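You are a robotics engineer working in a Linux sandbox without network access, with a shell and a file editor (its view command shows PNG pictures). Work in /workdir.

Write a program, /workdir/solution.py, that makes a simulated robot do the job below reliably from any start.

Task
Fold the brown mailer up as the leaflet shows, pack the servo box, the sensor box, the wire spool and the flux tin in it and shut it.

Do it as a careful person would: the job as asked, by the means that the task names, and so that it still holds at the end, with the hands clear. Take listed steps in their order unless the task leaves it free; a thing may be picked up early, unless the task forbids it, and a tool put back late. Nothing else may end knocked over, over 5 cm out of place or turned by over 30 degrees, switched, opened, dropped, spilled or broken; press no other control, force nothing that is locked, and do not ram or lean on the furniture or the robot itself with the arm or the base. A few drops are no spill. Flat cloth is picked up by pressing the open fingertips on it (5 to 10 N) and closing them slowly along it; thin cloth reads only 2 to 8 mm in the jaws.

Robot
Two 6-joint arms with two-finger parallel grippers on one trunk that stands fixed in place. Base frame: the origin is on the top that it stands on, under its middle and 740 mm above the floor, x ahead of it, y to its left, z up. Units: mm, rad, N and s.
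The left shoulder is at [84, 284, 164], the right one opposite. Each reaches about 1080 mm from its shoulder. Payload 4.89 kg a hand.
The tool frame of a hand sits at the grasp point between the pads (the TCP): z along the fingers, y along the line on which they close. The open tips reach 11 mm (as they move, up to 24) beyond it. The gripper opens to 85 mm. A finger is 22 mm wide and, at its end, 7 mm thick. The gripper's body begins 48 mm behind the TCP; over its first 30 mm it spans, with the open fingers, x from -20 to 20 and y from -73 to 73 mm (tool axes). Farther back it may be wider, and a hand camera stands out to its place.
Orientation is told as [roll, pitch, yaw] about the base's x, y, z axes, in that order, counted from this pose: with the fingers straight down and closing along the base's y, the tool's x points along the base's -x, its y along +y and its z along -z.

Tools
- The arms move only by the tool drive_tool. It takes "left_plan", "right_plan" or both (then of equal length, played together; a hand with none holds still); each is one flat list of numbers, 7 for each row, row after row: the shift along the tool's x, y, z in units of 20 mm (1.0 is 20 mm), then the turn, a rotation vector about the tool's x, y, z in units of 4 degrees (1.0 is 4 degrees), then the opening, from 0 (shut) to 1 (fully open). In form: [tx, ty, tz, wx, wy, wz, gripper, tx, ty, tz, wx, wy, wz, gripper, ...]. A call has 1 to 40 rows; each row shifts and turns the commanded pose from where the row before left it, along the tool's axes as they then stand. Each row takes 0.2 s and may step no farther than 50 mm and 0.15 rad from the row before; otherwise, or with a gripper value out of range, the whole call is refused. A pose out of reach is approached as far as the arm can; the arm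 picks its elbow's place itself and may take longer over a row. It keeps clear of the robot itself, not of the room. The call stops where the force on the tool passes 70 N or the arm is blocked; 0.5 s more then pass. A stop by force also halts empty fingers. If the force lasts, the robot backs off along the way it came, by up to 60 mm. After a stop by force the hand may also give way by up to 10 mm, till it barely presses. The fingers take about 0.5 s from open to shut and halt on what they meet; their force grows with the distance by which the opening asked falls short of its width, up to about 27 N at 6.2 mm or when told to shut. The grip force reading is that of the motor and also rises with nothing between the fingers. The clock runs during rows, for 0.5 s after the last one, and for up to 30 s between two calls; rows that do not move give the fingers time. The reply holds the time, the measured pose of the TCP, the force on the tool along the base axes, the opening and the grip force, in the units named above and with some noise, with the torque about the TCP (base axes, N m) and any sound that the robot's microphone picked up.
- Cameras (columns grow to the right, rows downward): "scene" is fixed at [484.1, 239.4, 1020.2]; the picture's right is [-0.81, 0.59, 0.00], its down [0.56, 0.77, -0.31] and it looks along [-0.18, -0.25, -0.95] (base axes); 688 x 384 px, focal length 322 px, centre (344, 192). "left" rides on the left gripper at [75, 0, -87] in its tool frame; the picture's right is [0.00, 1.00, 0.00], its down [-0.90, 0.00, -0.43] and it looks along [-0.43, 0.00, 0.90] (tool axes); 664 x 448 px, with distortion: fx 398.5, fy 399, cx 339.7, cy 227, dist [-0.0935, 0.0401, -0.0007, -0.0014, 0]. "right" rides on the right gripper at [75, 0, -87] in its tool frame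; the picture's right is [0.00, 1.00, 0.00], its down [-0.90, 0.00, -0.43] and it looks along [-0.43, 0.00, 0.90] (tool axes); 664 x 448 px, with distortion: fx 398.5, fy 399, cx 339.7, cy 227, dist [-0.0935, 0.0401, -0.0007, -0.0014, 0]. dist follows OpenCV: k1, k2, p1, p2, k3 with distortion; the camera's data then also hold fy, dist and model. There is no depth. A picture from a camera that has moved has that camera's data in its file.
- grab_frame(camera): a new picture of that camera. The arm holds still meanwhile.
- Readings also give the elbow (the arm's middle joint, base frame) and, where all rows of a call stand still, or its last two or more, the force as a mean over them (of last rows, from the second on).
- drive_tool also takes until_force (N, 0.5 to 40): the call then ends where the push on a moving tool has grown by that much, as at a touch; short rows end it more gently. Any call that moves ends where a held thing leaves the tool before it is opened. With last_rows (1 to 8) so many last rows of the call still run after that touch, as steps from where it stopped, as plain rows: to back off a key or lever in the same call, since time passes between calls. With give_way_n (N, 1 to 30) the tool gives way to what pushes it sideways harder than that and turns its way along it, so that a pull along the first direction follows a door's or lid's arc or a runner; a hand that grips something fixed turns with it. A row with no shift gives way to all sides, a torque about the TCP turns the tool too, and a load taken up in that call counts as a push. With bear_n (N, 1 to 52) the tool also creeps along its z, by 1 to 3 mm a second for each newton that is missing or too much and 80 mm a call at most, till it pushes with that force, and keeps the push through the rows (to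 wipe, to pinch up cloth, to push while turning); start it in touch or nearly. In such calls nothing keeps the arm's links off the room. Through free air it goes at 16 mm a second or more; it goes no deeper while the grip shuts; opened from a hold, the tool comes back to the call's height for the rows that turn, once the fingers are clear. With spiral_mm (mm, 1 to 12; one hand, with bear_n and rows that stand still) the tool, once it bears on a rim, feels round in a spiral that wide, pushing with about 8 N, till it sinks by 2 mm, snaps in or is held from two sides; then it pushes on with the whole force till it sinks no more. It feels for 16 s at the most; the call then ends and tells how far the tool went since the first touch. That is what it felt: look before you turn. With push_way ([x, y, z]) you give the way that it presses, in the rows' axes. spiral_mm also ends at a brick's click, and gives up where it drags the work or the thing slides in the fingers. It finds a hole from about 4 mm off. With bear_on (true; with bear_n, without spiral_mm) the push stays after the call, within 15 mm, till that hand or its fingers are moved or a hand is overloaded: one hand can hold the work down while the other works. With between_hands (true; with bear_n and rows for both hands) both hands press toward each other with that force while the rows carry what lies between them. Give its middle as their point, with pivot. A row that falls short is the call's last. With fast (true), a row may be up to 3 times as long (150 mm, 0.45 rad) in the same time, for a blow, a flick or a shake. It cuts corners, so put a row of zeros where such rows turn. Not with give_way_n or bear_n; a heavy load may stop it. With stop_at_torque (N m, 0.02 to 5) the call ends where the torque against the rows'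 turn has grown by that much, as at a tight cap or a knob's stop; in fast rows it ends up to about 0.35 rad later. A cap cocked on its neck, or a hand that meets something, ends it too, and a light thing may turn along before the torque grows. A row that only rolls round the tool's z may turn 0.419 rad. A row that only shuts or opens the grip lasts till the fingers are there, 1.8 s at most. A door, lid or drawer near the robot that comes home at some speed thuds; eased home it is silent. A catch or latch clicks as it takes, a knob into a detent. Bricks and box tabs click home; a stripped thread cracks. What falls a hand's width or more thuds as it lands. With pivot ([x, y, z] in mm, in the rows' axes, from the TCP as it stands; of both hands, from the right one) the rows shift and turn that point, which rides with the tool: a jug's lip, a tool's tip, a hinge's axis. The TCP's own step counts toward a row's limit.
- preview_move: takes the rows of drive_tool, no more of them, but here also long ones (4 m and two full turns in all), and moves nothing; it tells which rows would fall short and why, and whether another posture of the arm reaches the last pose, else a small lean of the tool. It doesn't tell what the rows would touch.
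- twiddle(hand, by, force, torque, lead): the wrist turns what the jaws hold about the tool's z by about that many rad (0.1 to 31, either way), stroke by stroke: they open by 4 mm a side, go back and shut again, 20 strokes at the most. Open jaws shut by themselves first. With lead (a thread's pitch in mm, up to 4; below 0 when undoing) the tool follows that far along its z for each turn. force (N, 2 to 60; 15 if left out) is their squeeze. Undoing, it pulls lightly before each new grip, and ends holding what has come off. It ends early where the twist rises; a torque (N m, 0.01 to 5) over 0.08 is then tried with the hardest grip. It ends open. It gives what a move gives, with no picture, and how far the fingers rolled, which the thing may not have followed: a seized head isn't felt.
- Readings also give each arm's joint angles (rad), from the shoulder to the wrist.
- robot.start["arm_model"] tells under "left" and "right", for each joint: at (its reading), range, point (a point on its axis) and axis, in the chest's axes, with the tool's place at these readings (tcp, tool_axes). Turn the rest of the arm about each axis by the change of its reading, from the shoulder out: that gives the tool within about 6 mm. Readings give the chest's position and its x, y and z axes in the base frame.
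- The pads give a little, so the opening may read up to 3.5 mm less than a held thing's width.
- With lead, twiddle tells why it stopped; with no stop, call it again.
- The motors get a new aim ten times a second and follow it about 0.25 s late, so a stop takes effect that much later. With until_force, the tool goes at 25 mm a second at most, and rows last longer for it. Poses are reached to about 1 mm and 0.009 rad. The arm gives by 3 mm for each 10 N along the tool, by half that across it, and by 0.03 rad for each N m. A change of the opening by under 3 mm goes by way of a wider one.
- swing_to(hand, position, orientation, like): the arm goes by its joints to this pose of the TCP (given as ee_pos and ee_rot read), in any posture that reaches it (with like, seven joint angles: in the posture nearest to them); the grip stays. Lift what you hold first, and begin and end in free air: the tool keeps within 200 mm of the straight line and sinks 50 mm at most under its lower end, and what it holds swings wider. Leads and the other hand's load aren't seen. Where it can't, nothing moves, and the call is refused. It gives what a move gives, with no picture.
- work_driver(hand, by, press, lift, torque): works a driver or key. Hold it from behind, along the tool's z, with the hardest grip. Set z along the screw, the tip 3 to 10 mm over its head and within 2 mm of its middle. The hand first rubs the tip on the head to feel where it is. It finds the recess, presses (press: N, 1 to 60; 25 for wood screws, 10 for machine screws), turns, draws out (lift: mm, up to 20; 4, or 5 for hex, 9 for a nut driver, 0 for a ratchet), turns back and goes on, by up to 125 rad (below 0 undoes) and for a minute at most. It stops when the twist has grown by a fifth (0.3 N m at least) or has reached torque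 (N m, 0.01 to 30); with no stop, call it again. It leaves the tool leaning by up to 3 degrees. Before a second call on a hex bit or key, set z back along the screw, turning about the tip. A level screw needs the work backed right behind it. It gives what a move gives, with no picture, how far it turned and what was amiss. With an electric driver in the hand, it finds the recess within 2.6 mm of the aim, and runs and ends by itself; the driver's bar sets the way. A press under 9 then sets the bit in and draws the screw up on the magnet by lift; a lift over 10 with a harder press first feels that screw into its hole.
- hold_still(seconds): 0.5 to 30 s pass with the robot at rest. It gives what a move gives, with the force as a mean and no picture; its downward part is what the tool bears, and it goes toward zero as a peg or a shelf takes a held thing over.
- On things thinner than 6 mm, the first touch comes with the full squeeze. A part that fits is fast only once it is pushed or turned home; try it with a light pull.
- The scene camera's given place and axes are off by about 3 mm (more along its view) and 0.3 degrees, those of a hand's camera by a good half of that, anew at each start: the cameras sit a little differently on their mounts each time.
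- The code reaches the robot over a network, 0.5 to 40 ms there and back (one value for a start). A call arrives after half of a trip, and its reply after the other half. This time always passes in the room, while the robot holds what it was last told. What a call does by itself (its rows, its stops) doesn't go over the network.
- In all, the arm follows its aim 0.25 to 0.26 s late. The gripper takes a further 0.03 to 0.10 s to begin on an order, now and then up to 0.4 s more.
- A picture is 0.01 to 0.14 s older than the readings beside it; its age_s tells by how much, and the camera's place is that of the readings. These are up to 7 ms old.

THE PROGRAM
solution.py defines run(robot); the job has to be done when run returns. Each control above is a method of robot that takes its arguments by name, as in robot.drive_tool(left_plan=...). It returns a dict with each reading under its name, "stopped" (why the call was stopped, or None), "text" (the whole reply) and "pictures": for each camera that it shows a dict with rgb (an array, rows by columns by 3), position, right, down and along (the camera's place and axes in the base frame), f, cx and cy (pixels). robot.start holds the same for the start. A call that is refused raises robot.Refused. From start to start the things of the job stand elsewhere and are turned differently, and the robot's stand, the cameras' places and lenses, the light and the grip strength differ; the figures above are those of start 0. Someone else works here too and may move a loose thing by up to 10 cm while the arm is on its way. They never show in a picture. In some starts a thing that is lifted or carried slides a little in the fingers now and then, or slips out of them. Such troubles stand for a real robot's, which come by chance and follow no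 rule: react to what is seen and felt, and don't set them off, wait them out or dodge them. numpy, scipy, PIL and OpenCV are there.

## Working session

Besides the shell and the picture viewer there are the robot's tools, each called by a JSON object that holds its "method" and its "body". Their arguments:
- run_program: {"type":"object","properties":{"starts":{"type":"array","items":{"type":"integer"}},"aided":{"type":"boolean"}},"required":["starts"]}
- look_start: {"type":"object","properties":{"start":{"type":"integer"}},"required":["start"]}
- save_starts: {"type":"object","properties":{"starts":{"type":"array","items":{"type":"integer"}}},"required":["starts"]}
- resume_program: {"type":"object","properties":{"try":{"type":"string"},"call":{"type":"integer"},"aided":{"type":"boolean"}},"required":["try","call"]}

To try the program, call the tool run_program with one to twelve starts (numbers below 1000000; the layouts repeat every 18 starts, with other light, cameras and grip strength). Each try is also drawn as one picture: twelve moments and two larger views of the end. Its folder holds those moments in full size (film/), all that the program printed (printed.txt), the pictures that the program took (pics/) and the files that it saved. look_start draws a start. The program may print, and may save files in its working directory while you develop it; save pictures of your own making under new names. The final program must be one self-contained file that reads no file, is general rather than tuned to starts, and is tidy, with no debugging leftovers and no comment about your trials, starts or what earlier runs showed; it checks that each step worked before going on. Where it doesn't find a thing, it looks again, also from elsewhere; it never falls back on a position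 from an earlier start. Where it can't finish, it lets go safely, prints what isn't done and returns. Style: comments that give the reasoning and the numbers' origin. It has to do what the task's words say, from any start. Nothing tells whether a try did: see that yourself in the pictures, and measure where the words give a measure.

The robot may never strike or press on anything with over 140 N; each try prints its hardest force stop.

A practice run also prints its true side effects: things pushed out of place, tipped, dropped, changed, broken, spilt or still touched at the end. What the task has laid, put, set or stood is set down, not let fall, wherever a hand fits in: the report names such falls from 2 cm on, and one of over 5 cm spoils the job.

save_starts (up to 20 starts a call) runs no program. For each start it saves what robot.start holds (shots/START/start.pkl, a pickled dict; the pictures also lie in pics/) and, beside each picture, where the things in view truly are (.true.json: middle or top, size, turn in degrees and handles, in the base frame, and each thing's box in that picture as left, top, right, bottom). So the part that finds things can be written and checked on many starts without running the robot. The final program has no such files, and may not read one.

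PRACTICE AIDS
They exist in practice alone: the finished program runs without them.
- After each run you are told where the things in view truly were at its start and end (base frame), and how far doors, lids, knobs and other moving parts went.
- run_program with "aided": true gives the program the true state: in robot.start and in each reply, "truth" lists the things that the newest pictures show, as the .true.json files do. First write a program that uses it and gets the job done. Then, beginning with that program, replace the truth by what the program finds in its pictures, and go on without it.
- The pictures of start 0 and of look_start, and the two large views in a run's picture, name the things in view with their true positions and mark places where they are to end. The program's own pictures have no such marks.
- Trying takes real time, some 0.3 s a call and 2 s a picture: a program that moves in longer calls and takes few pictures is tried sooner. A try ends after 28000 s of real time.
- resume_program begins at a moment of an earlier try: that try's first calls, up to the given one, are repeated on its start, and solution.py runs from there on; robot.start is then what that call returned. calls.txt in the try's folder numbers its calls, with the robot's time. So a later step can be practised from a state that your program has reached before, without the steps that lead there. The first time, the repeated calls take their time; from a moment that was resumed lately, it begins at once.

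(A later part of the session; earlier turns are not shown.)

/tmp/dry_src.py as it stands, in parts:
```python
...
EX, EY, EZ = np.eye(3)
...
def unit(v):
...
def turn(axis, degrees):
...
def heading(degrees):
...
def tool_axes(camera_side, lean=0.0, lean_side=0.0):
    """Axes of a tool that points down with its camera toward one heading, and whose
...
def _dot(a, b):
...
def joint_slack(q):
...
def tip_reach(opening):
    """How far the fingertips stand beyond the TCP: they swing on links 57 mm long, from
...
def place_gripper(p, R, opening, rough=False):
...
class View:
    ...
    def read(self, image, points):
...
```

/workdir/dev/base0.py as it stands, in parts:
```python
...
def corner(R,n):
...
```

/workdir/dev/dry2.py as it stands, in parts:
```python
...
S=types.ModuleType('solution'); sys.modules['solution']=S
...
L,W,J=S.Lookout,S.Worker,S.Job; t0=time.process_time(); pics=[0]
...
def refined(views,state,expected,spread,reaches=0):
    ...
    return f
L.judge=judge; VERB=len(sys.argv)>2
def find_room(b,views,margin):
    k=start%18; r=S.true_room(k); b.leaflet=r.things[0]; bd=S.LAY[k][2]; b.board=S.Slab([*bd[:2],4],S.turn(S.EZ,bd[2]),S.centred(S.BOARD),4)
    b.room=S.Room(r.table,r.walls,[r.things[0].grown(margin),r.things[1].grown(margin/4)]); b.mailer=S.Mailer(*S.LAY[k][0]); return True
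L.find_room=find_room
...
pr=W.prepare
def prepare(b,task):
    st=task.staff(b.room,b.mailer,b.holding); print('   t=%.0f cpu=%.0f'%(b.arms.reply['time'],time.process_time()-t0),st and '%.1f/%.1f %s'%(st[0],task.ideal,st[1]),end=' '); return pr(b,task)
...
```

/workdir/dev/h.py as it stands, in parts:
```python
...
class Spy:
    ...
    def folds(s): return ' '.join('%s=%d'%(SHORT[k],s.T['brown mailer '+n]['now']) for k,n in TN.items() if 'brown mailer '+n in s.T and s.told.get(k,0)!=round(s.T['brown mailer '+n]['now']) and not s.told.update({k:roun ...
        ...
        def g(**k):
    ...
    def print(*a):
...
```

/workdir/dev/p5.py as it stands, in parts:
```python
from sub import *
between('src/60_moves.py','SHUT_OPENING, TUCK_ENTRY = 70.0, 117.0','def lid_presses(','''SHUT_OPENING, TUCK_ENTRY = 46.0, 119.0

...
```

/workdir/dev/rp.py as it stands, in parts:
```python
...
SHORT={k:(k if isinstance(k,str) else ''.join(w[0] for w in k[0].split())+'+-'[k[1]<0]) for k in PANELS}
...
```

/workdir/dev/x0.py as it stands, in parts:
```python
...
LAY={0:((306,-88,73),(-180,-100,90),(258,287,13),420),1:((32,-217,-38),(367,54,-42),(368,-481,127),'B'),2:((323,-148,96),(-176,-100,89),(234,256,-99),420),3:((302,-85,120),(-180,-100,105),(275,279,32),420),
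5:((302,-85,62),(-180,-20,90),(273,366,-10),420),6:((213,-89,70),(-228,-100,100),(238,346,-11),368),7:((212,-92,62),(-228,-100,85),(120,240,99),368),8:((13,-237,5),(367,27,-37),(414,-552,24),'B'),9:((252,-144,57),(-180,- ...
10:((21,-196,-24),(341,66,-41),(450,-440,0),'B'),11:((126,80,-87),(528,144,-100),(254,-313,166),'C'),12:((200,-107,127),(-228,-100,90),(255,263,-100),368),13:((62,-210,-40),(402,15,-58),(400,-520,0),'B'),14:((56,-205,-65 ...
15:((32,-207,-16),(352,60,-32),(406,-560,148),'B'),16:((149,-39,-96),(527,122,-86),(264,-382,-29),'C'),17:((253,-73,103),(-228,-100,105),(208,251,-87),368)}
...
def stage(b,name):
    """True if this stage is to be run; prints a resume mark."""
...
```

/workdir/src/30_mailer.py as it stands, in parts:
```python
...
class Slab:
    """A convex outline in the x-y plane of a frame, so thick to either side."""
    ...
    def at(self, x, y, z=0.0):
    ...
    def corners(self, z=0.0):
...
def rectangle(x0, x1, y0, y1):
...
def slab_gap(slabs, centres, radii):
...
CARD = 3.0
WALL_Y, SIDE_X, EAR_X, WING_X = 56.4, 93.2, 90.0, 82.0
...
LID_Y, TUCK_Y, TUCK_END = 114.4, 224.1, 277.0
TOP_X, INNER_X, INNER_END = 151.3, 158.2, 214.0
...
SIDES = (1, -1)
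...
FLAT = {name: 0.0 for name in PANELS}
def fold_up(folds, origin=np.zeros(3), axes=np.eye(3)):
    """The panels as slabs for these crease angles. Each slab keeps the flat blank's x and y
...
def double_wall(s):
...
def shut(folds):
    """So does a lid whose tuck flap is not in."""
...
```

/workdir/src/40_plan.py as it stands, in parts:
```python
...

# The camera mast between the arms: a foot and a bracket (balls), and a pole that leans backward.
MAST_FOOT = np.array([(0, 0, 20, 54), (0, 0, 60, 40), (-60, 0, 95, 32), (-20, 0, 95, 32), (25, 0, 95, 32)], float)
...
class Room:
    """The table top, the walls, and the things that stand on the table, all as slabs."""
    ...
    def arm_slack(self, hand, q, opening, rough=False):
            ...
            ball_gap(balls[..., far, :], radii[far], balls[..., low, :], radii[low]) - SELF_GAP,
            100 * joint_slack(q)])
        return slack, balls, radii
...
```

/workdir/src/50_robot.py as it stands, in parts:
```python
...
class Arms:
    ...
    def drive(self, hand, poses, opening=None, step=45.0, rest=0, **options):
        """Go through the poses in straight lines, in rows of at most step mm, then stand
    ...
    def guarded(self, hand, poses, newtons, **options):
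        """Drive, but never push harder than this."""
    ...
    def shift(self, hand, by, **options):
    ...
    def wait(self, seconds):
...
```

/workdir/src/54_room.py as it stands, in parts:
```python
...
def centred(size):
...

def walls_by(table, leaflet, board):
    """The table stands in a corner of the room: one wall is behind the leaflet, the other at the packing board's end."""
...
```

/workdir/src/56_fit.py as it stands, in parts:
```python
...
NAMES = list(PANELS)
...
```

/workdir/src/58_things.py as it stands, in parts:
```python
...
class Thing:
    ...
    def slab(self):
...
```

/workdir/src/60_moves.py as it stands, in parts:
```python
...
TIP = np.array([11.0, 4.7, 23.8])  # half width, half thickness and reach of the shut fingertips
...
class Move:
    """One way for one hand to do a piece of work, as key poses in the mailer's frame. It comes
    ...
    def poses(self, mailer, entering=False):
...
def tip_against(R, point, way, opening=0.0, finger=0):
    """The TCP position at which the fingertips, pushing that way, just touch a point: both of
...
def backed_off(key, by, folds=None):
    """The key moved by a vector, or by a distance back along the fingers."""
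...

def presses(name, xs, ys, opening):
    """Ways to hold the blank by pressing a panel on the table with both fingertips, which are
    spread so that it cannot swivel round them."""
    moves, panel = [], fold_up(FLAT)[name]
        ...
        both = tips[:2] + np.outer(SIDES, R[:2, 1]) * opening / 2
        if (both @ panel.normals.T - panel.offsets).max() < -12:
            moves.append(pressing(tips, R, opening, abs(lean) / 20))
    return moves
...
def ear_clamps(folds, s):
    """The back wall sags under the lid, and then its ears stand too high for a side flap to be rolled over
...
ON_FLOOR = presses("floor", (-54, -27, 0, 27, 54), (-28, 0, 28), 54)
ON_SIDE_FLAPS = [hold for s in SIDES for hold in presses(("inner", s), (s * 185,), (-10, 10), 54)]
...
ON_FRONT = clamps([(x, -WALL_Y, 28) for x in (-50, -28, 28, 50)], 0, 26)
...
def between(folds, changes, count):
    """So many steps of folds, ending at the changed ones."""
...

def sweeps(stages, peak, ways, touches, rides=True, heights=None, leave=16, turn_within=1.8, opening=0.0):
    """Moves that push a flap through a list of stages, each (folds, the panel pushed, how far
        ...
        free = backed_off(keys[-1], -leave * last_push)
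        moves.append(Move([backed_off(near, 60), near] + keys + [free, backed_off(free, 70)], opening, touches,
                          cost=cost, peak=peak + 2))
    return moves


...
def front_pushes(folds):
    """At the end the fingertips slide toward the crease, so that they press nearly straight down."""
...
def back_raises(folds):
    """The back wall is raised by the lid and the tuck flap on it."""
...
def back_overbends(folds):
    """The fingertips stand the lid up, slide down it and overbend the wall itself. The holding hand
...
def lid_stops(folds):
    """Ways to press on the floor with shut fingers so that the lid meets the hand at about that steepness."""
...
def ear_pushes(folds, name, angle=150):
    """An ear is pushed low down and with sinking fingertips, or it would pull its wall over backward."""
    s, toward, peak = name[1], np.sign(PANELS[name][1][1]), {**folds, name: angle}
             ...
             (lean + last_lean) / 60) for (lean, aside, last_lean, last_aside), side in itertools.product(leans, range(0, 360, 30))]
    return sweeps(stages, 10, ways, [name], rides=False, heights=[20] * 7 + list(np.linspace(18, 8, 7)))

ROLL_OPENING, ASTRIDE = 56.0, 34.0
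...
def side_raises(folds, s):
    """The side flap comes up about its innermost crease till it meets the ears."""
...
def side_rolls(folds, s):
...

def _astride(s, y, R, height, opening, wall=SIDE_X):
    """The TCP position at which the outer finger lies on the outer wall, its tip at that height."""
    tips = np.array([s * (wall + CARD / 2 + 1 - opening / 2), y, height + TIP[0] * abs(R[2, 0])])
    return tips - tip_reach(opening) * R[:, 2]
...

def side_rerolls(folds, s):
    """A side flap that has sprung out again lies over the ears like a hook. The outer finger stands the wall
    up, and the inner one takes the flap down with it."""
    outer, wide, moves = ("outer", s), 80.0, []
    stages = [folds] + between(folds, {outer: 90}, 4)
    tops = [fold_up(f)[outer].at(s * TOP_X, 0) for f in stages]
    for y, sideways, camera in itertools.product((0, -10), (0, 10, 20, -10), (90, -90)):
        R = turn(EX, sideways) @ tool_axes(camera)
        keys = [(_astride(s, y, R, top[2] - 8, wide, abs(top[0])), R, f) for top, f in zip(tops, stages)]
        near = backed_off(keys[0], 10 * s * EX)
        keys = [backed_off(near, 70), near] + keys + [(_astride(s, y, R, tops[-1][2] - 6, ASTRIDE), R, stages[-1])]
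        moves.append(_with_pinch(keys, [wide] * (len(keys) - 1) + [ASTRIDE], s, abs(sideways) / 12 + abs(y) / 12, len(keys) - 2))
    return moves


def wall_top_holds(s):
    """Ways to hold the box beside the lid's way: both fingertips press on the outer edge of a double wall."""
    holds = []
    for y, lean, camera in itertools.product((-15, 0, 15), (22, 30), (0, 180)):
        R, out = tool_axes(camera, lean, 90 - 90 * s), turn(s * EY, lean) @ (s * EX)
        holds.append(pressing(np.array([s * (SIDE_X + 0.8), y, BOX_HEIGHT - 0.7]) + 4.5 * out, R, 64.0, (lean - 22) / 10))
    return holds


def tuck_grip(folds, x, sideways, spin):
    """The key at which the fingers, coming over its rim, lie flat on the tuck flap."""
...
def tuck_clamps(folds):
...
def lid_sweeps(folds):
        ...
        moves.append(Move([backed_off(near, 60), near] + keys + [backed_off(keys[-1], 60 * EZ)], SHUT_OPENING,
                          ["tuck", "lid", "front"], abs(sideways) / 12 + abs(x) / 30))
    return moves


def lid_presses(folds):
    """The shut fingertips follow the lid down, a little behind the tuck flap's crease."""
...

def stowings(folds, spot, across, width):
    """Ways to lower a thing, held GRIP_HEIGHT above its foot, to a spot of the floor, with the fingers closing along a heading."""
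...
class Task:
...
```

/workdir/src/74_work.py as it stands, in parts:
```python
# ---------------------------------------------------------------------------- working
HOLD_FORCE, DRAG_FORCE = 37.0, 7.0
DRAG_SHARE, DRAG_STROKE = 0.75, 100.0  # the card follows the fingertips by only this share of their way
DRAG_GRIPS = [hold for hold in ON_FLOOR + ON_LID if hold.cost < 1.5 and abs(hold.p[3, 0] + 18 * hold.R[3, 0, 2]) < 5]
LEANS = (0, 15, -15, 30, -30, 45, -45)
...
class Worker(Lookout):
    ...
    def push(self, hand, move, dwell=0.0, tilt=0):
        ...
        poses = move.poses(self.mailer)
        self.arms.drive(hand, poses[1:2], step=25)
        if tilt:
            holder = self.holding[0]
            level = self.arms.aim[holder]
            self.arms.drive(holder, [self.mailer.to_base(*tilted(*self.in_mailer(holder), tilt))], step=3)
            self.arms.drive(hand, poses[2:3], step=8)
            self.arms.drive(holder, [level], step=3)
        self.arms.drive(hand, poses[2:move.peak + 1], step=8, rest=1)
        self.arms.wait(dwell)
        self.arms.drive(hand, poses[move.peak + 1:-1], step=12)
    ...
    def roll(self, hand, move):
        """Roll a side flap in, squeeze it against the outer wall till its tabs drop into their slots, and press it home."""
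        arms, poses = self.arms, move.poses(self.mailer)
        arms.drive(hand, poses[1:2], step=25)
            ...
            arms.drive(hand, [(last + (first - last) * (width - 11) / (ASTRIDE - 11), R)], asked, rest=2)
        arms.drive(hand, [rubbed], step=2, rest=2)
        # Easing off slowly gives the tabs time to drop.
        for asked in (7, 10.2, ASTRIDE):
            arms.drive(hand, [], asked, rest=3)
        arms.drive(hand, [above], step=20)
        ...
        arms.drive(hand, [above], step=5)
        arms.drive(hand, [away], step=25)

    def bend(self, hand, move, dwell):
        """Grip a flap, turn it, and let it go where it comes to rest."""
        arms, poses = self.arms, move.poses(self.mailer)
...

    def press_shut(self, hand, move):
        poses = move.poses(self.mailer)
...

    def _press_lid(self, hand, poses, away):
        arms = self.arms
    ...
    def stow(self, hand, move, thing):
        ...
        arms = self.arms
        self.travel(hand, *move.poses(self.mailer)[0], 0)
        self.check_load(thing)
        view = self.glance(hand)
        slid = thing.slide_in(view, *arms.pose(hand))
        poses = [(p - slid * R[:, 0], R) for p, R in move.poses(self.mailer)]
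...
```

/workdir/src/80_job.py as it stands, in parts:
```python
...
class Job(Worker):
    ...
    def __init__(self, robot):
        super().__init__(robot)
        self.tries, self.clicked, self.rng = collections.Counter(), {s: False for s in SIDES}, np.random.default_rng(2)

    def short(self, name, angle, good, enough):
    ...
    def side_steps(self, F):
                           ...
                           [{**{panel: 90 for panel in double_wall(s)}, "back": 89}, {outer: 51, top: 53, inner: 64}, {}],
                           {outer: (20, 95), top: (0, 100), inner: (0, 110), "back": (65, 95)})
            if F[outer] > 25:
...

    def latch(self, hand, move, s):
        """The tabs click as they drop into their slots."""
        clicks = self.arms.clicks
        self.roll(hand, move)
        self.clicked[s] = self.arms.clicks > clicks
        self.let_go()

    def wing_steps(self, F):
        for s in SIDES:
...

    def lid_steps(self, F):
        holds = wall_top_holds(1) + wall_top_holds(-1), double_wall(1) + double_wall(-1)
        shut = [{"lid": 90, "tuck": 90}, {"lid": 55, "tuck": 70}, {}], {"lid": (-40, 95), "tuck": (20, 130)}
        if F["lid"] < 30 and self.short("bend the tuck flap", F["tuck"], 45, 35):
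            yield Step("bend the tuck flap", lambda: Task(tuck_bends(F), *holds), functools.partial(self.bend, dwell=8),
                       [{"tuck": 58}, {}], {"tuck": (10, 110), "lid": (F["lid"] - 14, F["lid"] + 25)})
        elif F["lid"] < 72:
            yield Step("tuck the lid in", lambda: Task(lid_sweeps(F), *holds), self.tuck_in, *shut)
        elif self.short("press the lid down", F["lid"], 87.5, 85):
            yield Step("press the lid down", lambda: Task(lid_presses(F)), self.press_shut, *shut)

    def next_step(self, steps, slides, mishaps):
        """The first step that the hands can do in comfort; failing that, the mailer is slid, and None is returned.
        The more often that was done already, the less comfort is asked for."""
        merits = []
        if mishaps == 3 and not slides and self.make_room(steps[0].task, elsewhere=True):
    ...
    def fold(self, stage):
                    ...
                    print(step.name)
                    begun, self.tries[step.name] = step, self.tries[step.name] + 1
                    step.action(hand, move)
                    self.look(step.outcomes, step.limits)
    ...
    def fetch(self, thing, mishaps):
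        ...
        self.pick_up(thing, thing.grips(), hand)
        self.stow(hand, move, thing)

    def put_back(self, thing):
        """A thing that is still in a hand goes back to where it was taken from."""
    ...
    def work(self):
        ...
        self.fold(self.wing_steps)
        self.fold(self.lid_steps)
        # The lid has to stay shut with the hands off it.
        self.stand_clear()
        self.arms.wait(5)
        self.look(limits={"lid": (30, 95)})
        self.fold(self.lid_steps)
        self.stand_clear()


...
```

View /tmp/s.png

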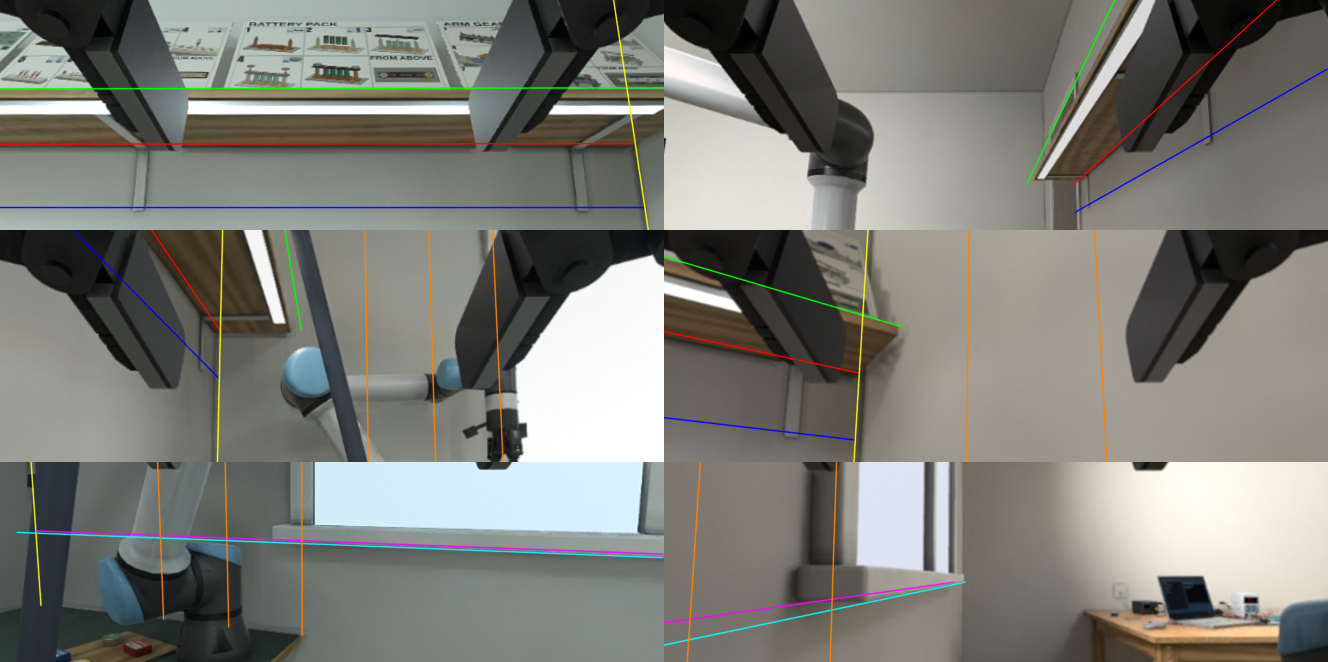

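```bash
cd /workdir && python3 - <<'EOF'
from dev.sub import *
f='src/54_room.py'
between(f,'def walls_by(table, leaflet, board):',None,'''# The table stands in a corner. The building's parts as blocks, measured in the pictures from the table's middle:
# the ranges toward the wall behind the leaflet, toward the wall at the packing board's end, and upward.
BUILDING = {"back wall": ((425, 1400), (-3000, 3000), (-100, 2000)),
            "side wall": ((-3000, 3000), (600, 1600), (-100, 2000)),
            "shelf": ((193, 425), (-3000, 600), (728, 2000)),
            "window": ((-3000, -355), (550, 600), (215, 2000)),
            "next table's load": ((-425, 425), (-3000, -700), (-100, 110))}


def walls_by(table, leaflet, board):
    signs = np.sign(_dot(table.axes.T[:2], np.array([heading(leaflet[2] + 90), board * [1, 1, 0] - table.origin])))
    return [Slab(table.origin + np.mean(z) * EZ, table.axes, rectangle(*x, *y) * signs, np.ptp(z) / 2) for x, y, z in BUILDING.values()]
''')
f='src/40_plan.py'
sub(f,'''            100 * joint_slack(q)])''','''            CEILING - (moving_balls[..., 2] + moving_radii).max(-1),
            100 * joint_slack(q)])''')
sub(f,'''# The camera mast between''','''CEILING = 930.0  # the arms stay below the scene camera where it hangs over the table

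# The camera mast between''')
# dry run uses the same building
s=open('/workdir/dev/dry2.py').read()
s=s.replace("b.room=S.Room(r.table,r.walls,","tb=S.Slab(r.table.at(425,600),r.table.axes,S.centred(S.TABLE),0.); b.room=S.Room(tb,S.walls_by(tb,np.array(S.LAY[k][1]),np.array(bd)),")
s=s.replace("L.judge=judge;","L.judge=judge; L.of_mailer=lambda b,v:v; S.fitted=lambda views,G,l,sp:refined(views,G[0],0,sp); S.borne_out=lambda *a:True;")
open('/workdir/dev/dry2.py','w').write(s)

f='src/60_moves.py'
sub(f,'''def presses(name, xs, ys, opening):
    """Ways to hold the blank by pressing a panel on the table with both fingertips, which are
    spread so that it cannot swivel round them."""''','''def presses(name, xs, ys, opening):
    """Ways to hold the blank by pressing a panel on the table with both fingertips, which are
    spread so that it cannot swivel round them. They keep out of the slots at the floor's ends."""''')
sub(f,'''        if (both @ panel.normals.T - panel.offsets).max() < -12:
''','''        if (both @ panel.normals.T - panel.offsets).max() < -12 and np.abs(np.abs(both[:, 0]) - SIDE_X).min() > 23:
''')
sub(f,'''    """An ear is pushed low down and with sinking fingertips, or it would pull its wall over backward."""''',
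'''    """An ear is pushed low down. At first the fingertips rise, so that it does not dig into the floor;
    then they sink, or it would pull its wall over backward."""''')
sub(f,'heights=[20] * 7 + list(np.linspace(18, 8, 7))','heights=[11, 11, 12, 14, 17, 20, 20, *np.linspace(18, 8, 7)]')
sub(f,'''        moves.append(Move([backed_off(near, 60), near] + keys + [free, backed_off(free, 70)], opening, touches,
                          cost=cost, peak=peak + 2))
    return moves
''','''        moves.append(Move([backed_off(near, 60), near] + keys + [free, backed_off(free, 70)], opening, touches,
                          cost=cost, peak=peak + 2))
    return with_clear_entry(moves)
''')
sub(f,'''def sweeps(stages, peak,''','''def with_clear_entry(moves):
    """On its way in a hand must not come down on a rim, the place of which is known to about 5 mm."""
    raised = [slab for slab in fold_up(moves[0].folds[0]).values() if slab.corners()[:, 2].max() > CARD]
    p, R = np.array([np.linspace(*move.p[:2], 7) for move in moves]), np.array([move.R[:1] for move in moves])
    gaps = slab_gap(raised, *place_gripper(p, R, moves[0].openings[0])).min(1)
    for move, gap in zip(moves, gaps):
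        move.cost += max(10 - gap, 0) / 2
    return [move for move, gap in zip(moves, gaps) if gap > min(5, gaps.max() - 1)]


def sweeps(stages, peak,''')
between(f,'def side_rerolls(folds, s):','def wall_top_holds(s):','''def side_rerolls(folds, s):
    """A side flap that has sprung out again lies over the ears like a hook. The outer finger of the leaning hand
    stands the wall up while the inner one passes over the hook; as the hand comes upright, that one takes it down."""
    outer, wide, moves = ("outer", s), 80.0, []
    stages = [folds] + between(folds, {outer: 90}, 4)
    tops = [fold_up(f)[outer].at(s * TOP_X, 0) for f in stages]
    # Stages, where the outer fingertip is (out and up), the hand's lean as a share of the first one, and its opening.
    course = [(f, abs(top[0]), top[2] - 9, 1, wide) for f, top in zip(stages, tops)]
    course += [(stages[-1], SIDE_X, 50, 1, opening) for opening in (70, 60, 50)]
    course += [({**stages[-1], ("top", s): 90, ("inner", s): inner}, SIDE_X, height, share, opening)
               for inner, height, share, opening in ((25, 45, 0.5, 43), (50, 36, 0, 38))]
    for y, sideways, camera, lean in itertools.product((0, -10), (0, 10, 20, -10), (90, -90), (30, 22)):
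        keys = []
        for f, wall, height, share, opening in course:
            R = turn(EX, sideways) @ tool_axes(camera, share * lean, 90 - 90 * s)
            finger = R[:, 1] * np.sign(s * R[0, 1]) * opening / 2
            tip = np.array([s * (wall + CARD / 2 + 1), y, height + TIP[0] * abs(R[2, 0])])
            keys.append((tip - finger - tip_reach(opening) * R[:, 2], R, f))
        near = backed_off(keys[0], 12 * s * EX)
        moves.append(_with_pinch([backed_off(near, 70), near] + keys, [wide, wide] + [stage[-1] for stage in course], s,
                                 abs(sideways) / 12 + abs(y) / 12, len(stages) + 1))
    return with_clear_entry(moves)


''')
sub(f,'''["tuck", "lid", "front"], abs(sideways) / 12 + abs(x) / 30))
    return moves''','''["tuck", "lid", "front"], abs(sideways) / 12 + abs(x) / 30))
    return with_clear_entry(moves)''')
between(f,'def lid_presses(folds):','def stowings(','''LID_PLAY = 4.0  # mm; the front of a lid that is pressed home stands no higher than this above the walls


def lid_presses(folds):
    """The shut fingertips come down on the lid, a little behind the tuck flap's crease."""
    point, moves = fold_up(folds)["lid"].at(0, TUCK_Y - 20, -CARD / 2), []
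    for camera, lean in itertools.product(range(0, 360, 45), (0, 15, -15)):
        R = tool_axes(camera, lean, camera)
        key = tip_against(R, point, -EZ), R, folds
        moves.append(Move([backed_off(key, by * EZ) for by in (80, 30, LID_PLAY, 0)], 0.0, ["lid", "tuck"], abs(lean) / 15))
    return moves


''')
f='src/74_work.py'
sub(f,'''        self.arms.drive(hand, poses[1:2], step=25)
        if tilt:''','''        self.arms.guarded(hand, poses[1:2], ENTRY_FORCE, step=25)
        if tilt:''')
sub(f,'''        self.arms.drive(hand, poses[2:move.peak + 1], step=8, rest=1)
        self.arms.wait(dwell)''','''        self.arms.guarded(hand, poses[2:move.peak + 1], JAM_FORCE, step=8, rest=1)
        self.arms.wait(dwell)''')
sub(f,'''HOLD_FORCE, DRAG_FORCE = 37.0, 7.0
''','''HOLD_FORCE, DRAG_FORCE = 37.0, 7.0
ENTRY_FORCE, JAM_FORCE = 8, 32  # a hand that comes in should meet nothing, and no crease takes more than 20 N
''')
sub(f,'''        arms.drive(hand, poses[1:2], step=25)
        arms.drive(hand, poses[2:move.peak + 1], step=7)
        arms.wait(3)
        for pose in poses[move.peak + 1:-5]:
            arms.drive(hand, [pose], ASTRIDE, step=5, rest=2)
''','''        clicks = arms.clicks
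        arms.guarded(hand, poses[1:2], ENTRY_FORCE, step=25)
        arms.drive(hand, poses[2:move.peak + 1], step=7)
        arms.wait(3)
        for k in range(move.peak + 1, len(poses) - 5):
            arms.drive(hand, [poses[k]], move.openings[k], step=5, rest=2)
''')
sub(f,'''        arms.drive(hand, [rubbed], step=2, rest=2)
''','''        arms.drive(hand, [rubbed], step=2, rest=2)
        if arms.clicks == clicks:
            arms.shift(hand, -4 * EZ, step=2, rest=2)
''')
sub(f,'''        arms.drive(hand, [away], step=25)

    def bend(''','''        arms.drive(hand, [away], step=25)
        return arms.clicks > clicks

    def bend(''')
sub(f,'''till its tabs drop into their slots, and press it home."""''','''till its tabs drop into their slots, and press it home.
        Returns whether they were heard to click."""''')
sub(f,'''        arms.drive(hand, poses[1:2], step=25)
        arms.drive(hand, poses[2:-6], step=6, rest=1)
''','''        arms.guarded(hand, poses[1:2], ENTRY_FORCE, step=25)
        arms.drive(hand, poses[2:-6], step=6, rest=1)
''')
between(f,'    def press_shut(self, hand, move):','    def _press_lid(','''    def try_lid(self, hand, move):
        """Feel whether the lid is right down, which the pictures show poorly. One that is not is pressed."""
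        above, near, probe, home = move.poses(self.mailer)
        self.arms.drive(hand, [near], step=20, rest=1)
        proud = self.arms.drive(hand, [probe], step=2, rest=2, until_force=2.5)
        if proud:
            self._press_lid(hand, [home], above)
        else:
            self.arms.drive(hand, [above], step=25)
        return not proud

''')
f='src/80_job.py'
between(f,'    def latch(self, hand, move, s):','    def wing_steps(','''    def latch(self, hand, move, s):
        self.clicked[s] = self.roll(hand, move)
        self.let_go()

''')
sub(f,'{outer: (20, 95), top: (0, 100)','{outer: (20, 62), top: (0, 100)')
between(f,'    def lid_steps(self, F):','    def next_step(','''    def lid_steps(self, F):
        holds = wall_top_holds(1) + wall_top_holds(-1), double_wall(1) + double_wall(-1)
        sights = [{"lid": 90, "tuck": 90}, {"lid": 55, "tuck": 70}, {}], {"lid": (-40, 70), "tuck": (20, 130)}
        if F["lid"] < 30 and self.short("bend the tuck flap", F["tuck"], 45, 35):
            yield Step("bend the tuck flap", lambda: Task(tuck_bends(F), *holds), functools.partial(self.bend, dwell=8),
                       [{"tuck": 58}, {}], {"tuck": (10, 110), "lid": (F["lid"] - 14, F["lid"] + 25)})
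        elif not shut(F):
            yield Step("tuck the lid in", lambda: Task(lid_sweeps(F), *holds), self.tuck_in, *sights)
        elif not self.lid_down:
            yield Step("see that the lid stays down", lambda: Task(lid_presses(F)), self.check_lid, *sights)

    def check_lid(self, hand, move):
        self.lid_down = self.try_lid(hand, move)

''')
sub(f,'''        self.tries, self.clicked, self.rng = collections.Counter(), {s: False for s in SIDES}, np.random.default_rng(2)
''','''        self.tries, self.rng = collections.Counter(), np.random.default_rng(2)
        self.clicked, self.lid_down = {s: False for s in SIDES}, False
''')
sub(f,'''                    begun, self.tries[step.name] = step, self.tries[step.name] + 1
''','''                    begun, self.doubted = step, False
                    self.tries[step.name] += 1
''')
sub(f,'''        self.fold(self.lid_steps)
        # The lid has to stay shut with the hands off it.
        self.stand_clear()
        self.arms.wait(5)
        self.look(limits={"lid": (30, 95)})
        self.fold(self.lid_steps)
        self.stand_clear()
''','''        self.fold(self.lid_steps)
        self.stand_clear()
''')
sub(f,'''        self.stow(hand, move, thing)
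''','''        self.stow(hand, move, thing)
        self.doubted = False
''')
EOF
grep -h -B3 -A22 "tuck the lid in" runs/043_start2/rows.txt | cut -c1-170 | tail -40
```

```text
(no output)
```

```bash
cd /workdir && python3 - <<'EOF'
from dev.sub import *
f='src/74_work.py'
sub(f,'''        self.travel(hand, *move.poses(self.mailer)[0], 0)
        self.check_load(thing)
        view = self.glance(hand)
''','''        while True:
            self.travel(hand, *move.poses(self.mailer)[0], 0)
            self.check_load(thing)
            try:
                view = self.glance(hand)
                break
            except Surprise:
                self.look(place=8.0)
''')
f='src/80_job.py'
sub(f,'''        elif not shut(F):
''','''        elif not shut(F):
            self.lid_down = False
''')
f='src/60_moves.py'
sub(f,'def _astride(s, y, R, height, opening, wall=SIDE_X):','def _astride(s, y, R, height, opening):')
sub(f,'np.array([s * (wall + CARD / 2 + 1 - opening / 2), y,','np.array([s * (SIDE_X + CARD / 2 + 1 - opening / 2), y,')
s=open('/workdir/dev/dry2.py').read()
s=s.replace("def prepare(b,task):","def tl(b,h,m): b.arms.drive(h,m.poses(b.mailer)[1:2]); return True\nW.try_lid=tl\ndef prepare(b,task):")
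open('/workdir/dev/dry2.py','w').write(s)
EOF
cat > /tmp/b.py <<'EOF'
exec(open('/workdir/dev/rp.py').read())
def show(n,mk):
    t0=time.time(); t=mk(); print(n,t.work and len(t.work.moves),t.holds and len(t.holds.moves),'ideal %.1f'%t.ideal,'%.1fs'%(time.time()-t0))
F=dict(FLAT,front=22); show('front',lambda:Task(front_pushes(F),ON_FLOOR))
F=dict(FLAT,front=87,tuck=23); show('raise',lambda:Task(back_raises(F),ON_FLOOR+ON_SIDE_FLAPS))
F=dict(F,back=47); show('overbend',lambda:Task(back_overbends(F),lid_stops(F),('lid','tuck')))
F={**F,'back':80,'lid':-29,**{('front ear',s):-10 for s in SIDES},**{('back ear',s):-7 for s in SIDES}}
for e in ('back ear','front ear'): show(e,lambda:Task(ear_pushes(F,(e,1)),ON_FRONT))
F.update({(e,s):87 for e in ('back ear','front ear') for s in SIDES})
show('side raise',lambda:Task(side_raises(F,1),ON_FRONT,tilt=1))
F['outer',1]=47; show('roll',lambda:Task(side_rolls({**F,'back':90},1),ear_clamps(F,-1),[('back ear',-1)]))
for h in ((51,53,64),(38,40,65),(30,30,40),(60,55,70),(45,20,40)):
    G={**F,**dict(zip(double_wall(1),h))}; show('reroll %s'%(h,),lambda:Task(side_rerolls({**G,'back':90},1),ear_clamps(G,-1),[('back ear',-1)]))
F.update({n:90 for s in SIDES for n in double_wall(s)}); F['back']=F['front']=89
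show('wing',lambda:Task(wing_pushes(F,1),tuck_clamps(F),['tuck']))
F.update({('wing',s):93 for s in SIDES}); H=wall_top_holds(1)+wall_top_holds(-1),double_wall(1)+double_wall(-1)
show('tuckbend',lambda:Task(tuck_bends(F),*H))
for lid,tuck in ((-25,58),(0,58),(20,60),(40,65),(53,70),(60,72),(70,75)):
    G=dict(F,lid=lid,tuck=tuck); show('lid %d'%lid,lambda:Task(lid_sweeps(G),*H))
G={n:90 for n in NAMES[1:]}; G['floor']=0; show('press',lambda:Task(lid_presses(G)))
print(len(ON_FLOOR),len(DRAG_GRIPS))
EOF
python3 /tmp/b.py
```

```text
front 72 99 ideal -1.1 0.4s
raise 42 161 ideal -0.0 0.3s
overbend 88 58 ideal -0.4 0.6s
back ear 4 40 ideal -2.7 0.3s
front ear 25 26 ideal -1.8 0.3s
side raise 32 26 ideal -0.5 0.2s
roll 24 15 ideal -5.5 0.3s
reroll (51, 53, 64) 11 15 ideal -4.4 0.2s
reroll (38, 40, 65) 11 15 ideal -5.8 0.3s
reroll (30, 30, 40) 14 15 ideal -4.4 0.3s
reroll (60, 55, 70) 22 15 ideal -4.4 0.2s
reroll (45, 20, 40) 22 15 ideal -4.4 0.2s
wing 132 30 ideal 0.0 0.5s
tuckbend 18 24 ideal -2.1 0.5s
lid -25 18 14 ideal -3.4 0.2s
lid 0 18 10 ideal -3.4 0.2s
lid 20 18 10 ideal -3.4 0.2s
lid 40 18 24 ideal -4.7 0.2s
lid 53 18 24 ideal -8.3 0.2s
lid 60 18 24 ideal -8.9 0.2s
lid 70 18 24 ideal -9.6 0.2s
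press 24 None ideal -0.0 0.0s
588 190
```

```bash
cd /workdir && cat > /tmp/c.py <<'EOF'
exec(open('/workdir/dev/rp.py').read())
wce=with_clear_entry; with_clear_entry=lambda m:m
F={**FLAT,'front':87,'tuck':23,'back':80,'lid':-29,**{('front ear',s):-10 for s in SIDES},**{('back ear',s):-7 for s in SIDES}}
for e in ('back ear','front ear'):
    M=ear_pushes(F,(e,1)); t=Task(M); print(e,len(M),len(t.work.moves))
    S=fold_up(F)
    for m,c in zip(t.work.moves,t.work.costs):
        B=place_gripper(np.linspace(*m.p[:2],7),m.R[:1],0.); g={SHORT[n]:slab_gap([s],*B).min() for n,s in S.items() if s.corners()[:,2].max()>3}
        n=min(g,key=g.get); print(m.R[2][:,2]*100,m.R[2][:,0]*100,m.R[12][:,2]*100,'%.1f'%c,n,'%.1f'%g[n],m.p[1]+TIP[2]*m.R[1][:,2])
EOF
python3 /tmp/c.py
```

```text
back ear 108 11
[-64.3   0.  -76.6] [ 38.3  86.6 -32.1] [-64.3   0.  -76.6] 5.7 w+ 3.7 [127.4  93.3  17.2]
[-64.3   0.  -76.6] [-66.3  50.   55.7] [-64.3   0.  -76.6] 5.4 be+ 4.4 [121.   91.   18.6]
[-64.3   0.  -76.6] [-38.3 -86.6  32.1] [-64.3   0.  -76.6] 5.7 w+ 3.7 [127.4  93.3  17.2]
[-64.3   0.  -76.6] [ 38.3 -86.6 -32.1] [-64.3   0.  -76.6] 1.3 be+ 8.3 [125.   93.3  17.2]
[-64.3   0.  -76.6] [ 66.3 -50.  -55.7] [-64.3   0.  -76.6] 1.8 be+ 4.4 [121.   91.   18.6]
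[-57.4   0.  -81.9] [ 81.9   0.  -57.4] [-29.9  29.9 -90.6] 1.6 be+ 0.5 [126.1  86.1  17.3]
[-57.4   0.  -81.9] [ 70.9  50.  -49.7] [-29.9  29.9 -90.6] 1.0 be+ 6.0 [131.7  91.   17.8]
[-57.4   0.  -81.9] [-81.9   0.   57.4] [-29.9  29.9 -90.6] 1.6 be+ 0.5 [126.1  86.1  17.3]
[-57.4   0.  -81.9] [-70.9 -50.   49.7] [-29.9  29.9 -90.6] 1.0 be+ 6.0 [131.7  91.   17.8]
[-57.4   0.  -81.9] [ 41.  -86.6 -28.7] [-29.9  29.9 -90.6] 3.3 w+ 8.0 [124.9  93.3  16.5]
[-57.4   0.  -81.9] [ 70.9 -50.  -49.7] [-29.9  29.9 -90.6] 2.1 be+ 4.4 [120.6  91.   17.8]
front ear 108 29
[-46.9   0.  -88.3] [ 44.1  86.6 -23.5] [-46.9   0.  -88.3] 3.0 fe+ 10.4 [123.3 -93.1  15.5]
[-46.9   0.  -88.3] [  0. 100.  -0.] [-46.9   0.  -88.3] 4.6 fe+ 12.6 [122.9 -92.5  13.2]
[-46.9   0.  -88.3] [-44.1  86.6  23.5] [-46.9   0.  -88.3] 5.2 fe+ 10.5 [126.3 -93.1  15.5]
[-46.9   0.  -88.3] [-44.1 -86.6  23.5] [-46.9   0.  -88.3] 3.0 fe+ 10.4 [123.3 -93.1  15.5]
[-46.9   0.  -88.3] [  -0. -100.    0.] [-46.9   0.  -88.3] 4.6 fe+ 12.6 [122.9 -92.5  13.2]
[-46.9   0.  -88.3] [ 44.1 -86.6 -23.5] [-46.9   0.  -88.3] 5.2 fe+ 10.5 [126.3 -93.1  15.5]
[-64.3   0.  -76.6] [ 66.3  50.  -55.7] [-64.3   0.  -76.6] 3.4 fe+ 6.1 [119.6 -90.8  18.6]
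[-64.3   0.  -76.6] [ 38.3  86.6 -32.1] [-64.3   0.  -76.6] 1.3 fe+ 10.1 [123.6 -93.1  17.2]
[-64.3   0.  -76.6] [  0. 100.  -0.] [-64.3   0.  -76.6] 1.3 fe+ 12.8 [123.6 -92.5  14. ]
[-64.3   0.  -76.6] [-38.3  86.6  32.1] [-64.3   0.  -76.6] 3.4 fe+ 11.1 [126.1 -93.1  17.2]
[-64.3   0.  -76.6] [-66.3 -50.   55.7] [-64.3   0.  -76.6] 3.4 fe+ 6.1 [119.6 -90.8  18.6]
[-64.3   0.  -76.6] [-38.3 -86.6  32.1] [-64.3   0.  -76.6] 1.3 fe+ 10.1 [123.6 -93.1  17.2]
[-64.3   0.  -76.6] [  -0. -100.    0.] [-64.3   0.  -76.6] 1.3 fe+ 12.8 [123.6 -92.5  14. ]
[-64.3   0.  -76.6] [ 38.3 -86.6 -32.1] [-64.3   0.  -76.6] 3.4 fe+ 11.1 [126.1 -93.1  17.2]
[   0.    0. -100.] [-86.6  50.    0. ] [-29.9 -29.9 -90.6] 4.6 fe+ 2.8 [130.8 -90.6  11. ]
[   0.    0. -100.] [ 86.6 -50.    0. ] [-29.9 -29.9 -90.6] 4.6 fe+ 2.8 [130.8 -90.6  11. ]
[-34.2   0.  -94. ] [-81.4  50.   29.6] [-29.9 -29.9 -90.6] 3.3 fe+ 6.1 [130.7 -90.6  15.1]
[-34.2   0.  -94. ] [  -0. -100.    0.] [-29.9 -29.9 -90.6] 5.2 fe+ 12.6 [122.6 -92.5  12.6]
[-34.2   0.  -94. ] [ 47.  -86.6 -17.1] [-29.9 -29.9 -90.6] 5.1 fe+ 10.1 [126.3 -93.1  14.3]
[-34.2   0.  -94. ] [ 81.4 -50.  -29.6] [-29.9 -29.9 -90.6] 3.3 fe+ 6.1 [130.7 -90.6  15.1]
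[-57.4   0.  -81.9] [ 81.9   0.  -57.4] [-29.9 -29.9 -90.6] 5.0 fe+ 2.7 [121.1 -86.6  17.3]
[-57.4   0.  -81.9] [ 70.9  50.  -49.7] [-29.9 -29.9 -90.6] 3.1 fe+ 5.5 [119.2 -90.8  17.8]
[-57.4   0.  -81.9] [-70.9  50.   49.7] [-29.9 -29.9 -90.6] 3.6 fe+ 7.4 [130.2 -90.7  17.8]
[-57.4   0.  -81.9] [-81.9   0.   57.4] [-29.9 -29.9 -90.6] 5.0 fe+ 2.7 [121.1 -86.6  17.3]
[-57.4   0.  -81.9] [-70.9 -50.   49.7] [-29.9 -29.9 -90.6] 3.1 fe+ 5.5 [119.2 -90.8  17.8]
[-57.4   0.  -81.9] [-41.  -86.6  28.7] [-29.9 -29.9 -90.6] 2.3 fe+ 10.4 [123.5 -93.1  16.5]
[-57.4   0.  -81.9] [  -0. -100.    0.] [-29.9 -29.9 -90.6] 5.5 fe+ 12.7 [123.3 -92.5  13.7]
[-57.4   0.  -81.9] [ 41.  -86.6 -28.7] [-29.9 -29.9 -90.6] 5.3 fe+ 10.9 [126.2 -93.1  16.5]
[-57.4   0.  -81.9] [ 70.9 -50.  -49.7] [-29.9 -29.9 -90.6] 3.6 fe+ 7.4 [130.2 -90.7  17.8]
```

```bash
cd /workdir && python3 - <<'EOF'
from dev.sub import *
f='src/60_moves.py'
between(f,'def with_clear_entry(moves):','def sweeps(stages, peak,','''def with_clear_entry(moves):
    """On its way in a hand must not come down on a rim, the place of which is known to about 5 mm.
    So it comes in farther from its flap if that helps, or not at all."""
    raised = [slab for slab in fold_up(moves[0].folds[0]).values() if slab.corners()[:, 2].max() > CARD]
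    p, R = np.array([move.p[:3] for move in moves]), np.array([move.R[:1] for move in moves])
    shifts = np.array([0, 4, 8, 12])[:, None, None] * unit(p[:, 1] - p[:, 2])
    lines = np.linspace(p[:, 0], p[:, 1], 7, axis=1) + shifts[:, :, None]
    gaps = np.minimum(slab_gap(raised, *place_gripper(lines, R, moves[0].openings[0])).min(-1), 10)
    for i, move in enumerate(moves):
        move.p[:2] += shifts[gaps[:, i].argmax(), i]
        move.cost += (10 - gaps[:, i].max()) / 2
    return [move for move, gap in zip(moves, gaps.max(0)) if gap > min(5, gaps.max() - 1)]


''')
EOF
python3 /tmp/b.py; for k in 1 8 10 14 16; do echo $k; done | xargs -P2 -I{} sh -c 'OMP_NUM_THREADS=1 OPENBLAS_NUM_THREADS=1 timeout 500 python3 dev/dry2.py {} > /tmp/dry_{}.txt 2>&1' ; for k in 1 8 10 14 16; do echo "== $k"; tail -12 /tmp/dry_$k.txt | cut -c1-150; done
```

```text
front 72 99 ideal -1.1 0.3s
raise 42 161 ideal -0.0 0.3s
overbend 88 58 ideal -0.4 0.7s
back ear 11 40 ideal -1.5 0.3s
front ear 31 26 ideal -1.8 0.3s
side raise 32 26 ideal -0.5 0.2s
roll 24 15 ideal -4.4 0.3s
reroll (51, 53, 64) 11 15 ideal -4.4 0.2s
reroll (38, 40, 65) 11 15 ideal -5.8 0.2s
reroll (30, 30, 40) 16 15 ideal -4.4 0.2s
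reroll (60, 55, 70) 22 15 ideal -4.4 0.2s
reroll (45, 20, 40) 22 15 ideal -4.4 0.2s
wing 144 30 ideal 0.0 0.5s
tuckbend 18 24 ideal -2.1 0.5s
lid -25 18 14 ideal -3.4 0.2s
lid 0 18 10 ideal -3.4 0.2s
lid 20 18 10 ideal -3.4 0.2s
lid 40 18 24 ideal -3.3 0.2s
lid 53 18 24 ideal -3.8 0.2s
lid 60 18 24 ideal -4.8 0.2s
lid 70 18 24 ideal -5.9 0.2s
press 24 None ideal -0.0 0.0s
588 190
== 1
   t=99 cpu=9 -2.9/-1.1 right fold the front wall
   slide left clamp [   4. -161.  -38.] [-108. -189.    7.] 5
   t=149 cpu=11 -1.4/-1.4 left (the left arm has no free way)
   t=171 cpu=14 -0.4/-1.4 left (the left arm has no free way)
   t=187 cpu=18 3.6/-1.4 left (the left arm has no free way)
   slide left clamp [-108. -189.    7.] [-192. -133.   67.] 5
   t=214 cpu=23 5.6/-1.4 right (the left arm has no free way)
   t=221 cpu=30 6.7/-1.4 right (the left arm has no free way)
   t=222 cpu=35 14.2/-1.4 right Not finished: the left arm has no free way.
Not packed: servo box, sensor box, wire spool, flux tin
The mailer is not known to be shut.
END t=222 cpu=39 pics=31
== 8
   slide right drag [-141. -167.    5.] [-183. -125.    5.] 5
   t=184 cpu=17 -2.8/-1.1 right fold the front wall
   slide right clamp [-183. -125.    5.] [-267.  -13.  125.] 9
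   t=250 cpu=22 -1.5/-0.0 right raise the back wall
   t=287 cpu=25 -3.4/-0.4 right fold the back wall
   t=331 cpu=26 -6.1/-1.8 left fold the right front ear
   slide right clamp [-267.  -13.  125.] [-127. -209.  170.] 8
   t=377 cpu=29 -3.3/-2.1 right (the right arm cannot make way)
Not finished: no hand gets to where it could look.
Not packed: servo box, sensor box, wire spool, flux tin
The mailer is not known to be shut.
END t=387 cpu=41 pics=39
== 10
(the right arm has no free way)
(the right arm has no free way)
(the right arm has no free way)
(the right arm has no free way)
(the right arm has no free way)
(the right arm has no free way)
(the right arm has no free way)
(the right arm has no free way)
Not finished: the servo box does not get to its place.
Not packed: servo box, sensor box, wire spool, flux tin
The mailer is not known to be shut.
END t=905 cpu=142 pics=93
== 14
(the right arm has no free way)
(the right arm has no free way)
(the right arm has no free way)
(the right arm has no free way)
(the right arm has no free way)
(the right arm has no free way)
(the right arm has no free way)
(the right arm has no free way)
Not finished: the servo box does not get to its place.
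Not packed: servo box, sensor box, wire spool, flux tin
The mailer is not known to be shut.
END t=727 cpu=342 pics=77
== 16
   t=803 cpu=54
pack the flux tin
   t=830 cpu=55
   slide left clamp [359. 381.  39.] [ 247. -123.  339.] 20
   t=851 cpu=59 0.0/0.0 right fold the right wing
   t=892 cpu=60 -4.6/0.0 left fold the left wing
   slide left clamp [ 247. -123.  -21.] [275.  73.  99.] 9
   t=959 cpu=65 -3.0/-2.1 left bend the tuck flap
   t=1001 cpu=65 -3.4/-3.4 left tuck the lid in
   t=1052 cpu=66 0.0/-0.0 left see that the lid stays down
The mailer is folded, packed and shut.
END t=1060 cpu=66 pics=90
```

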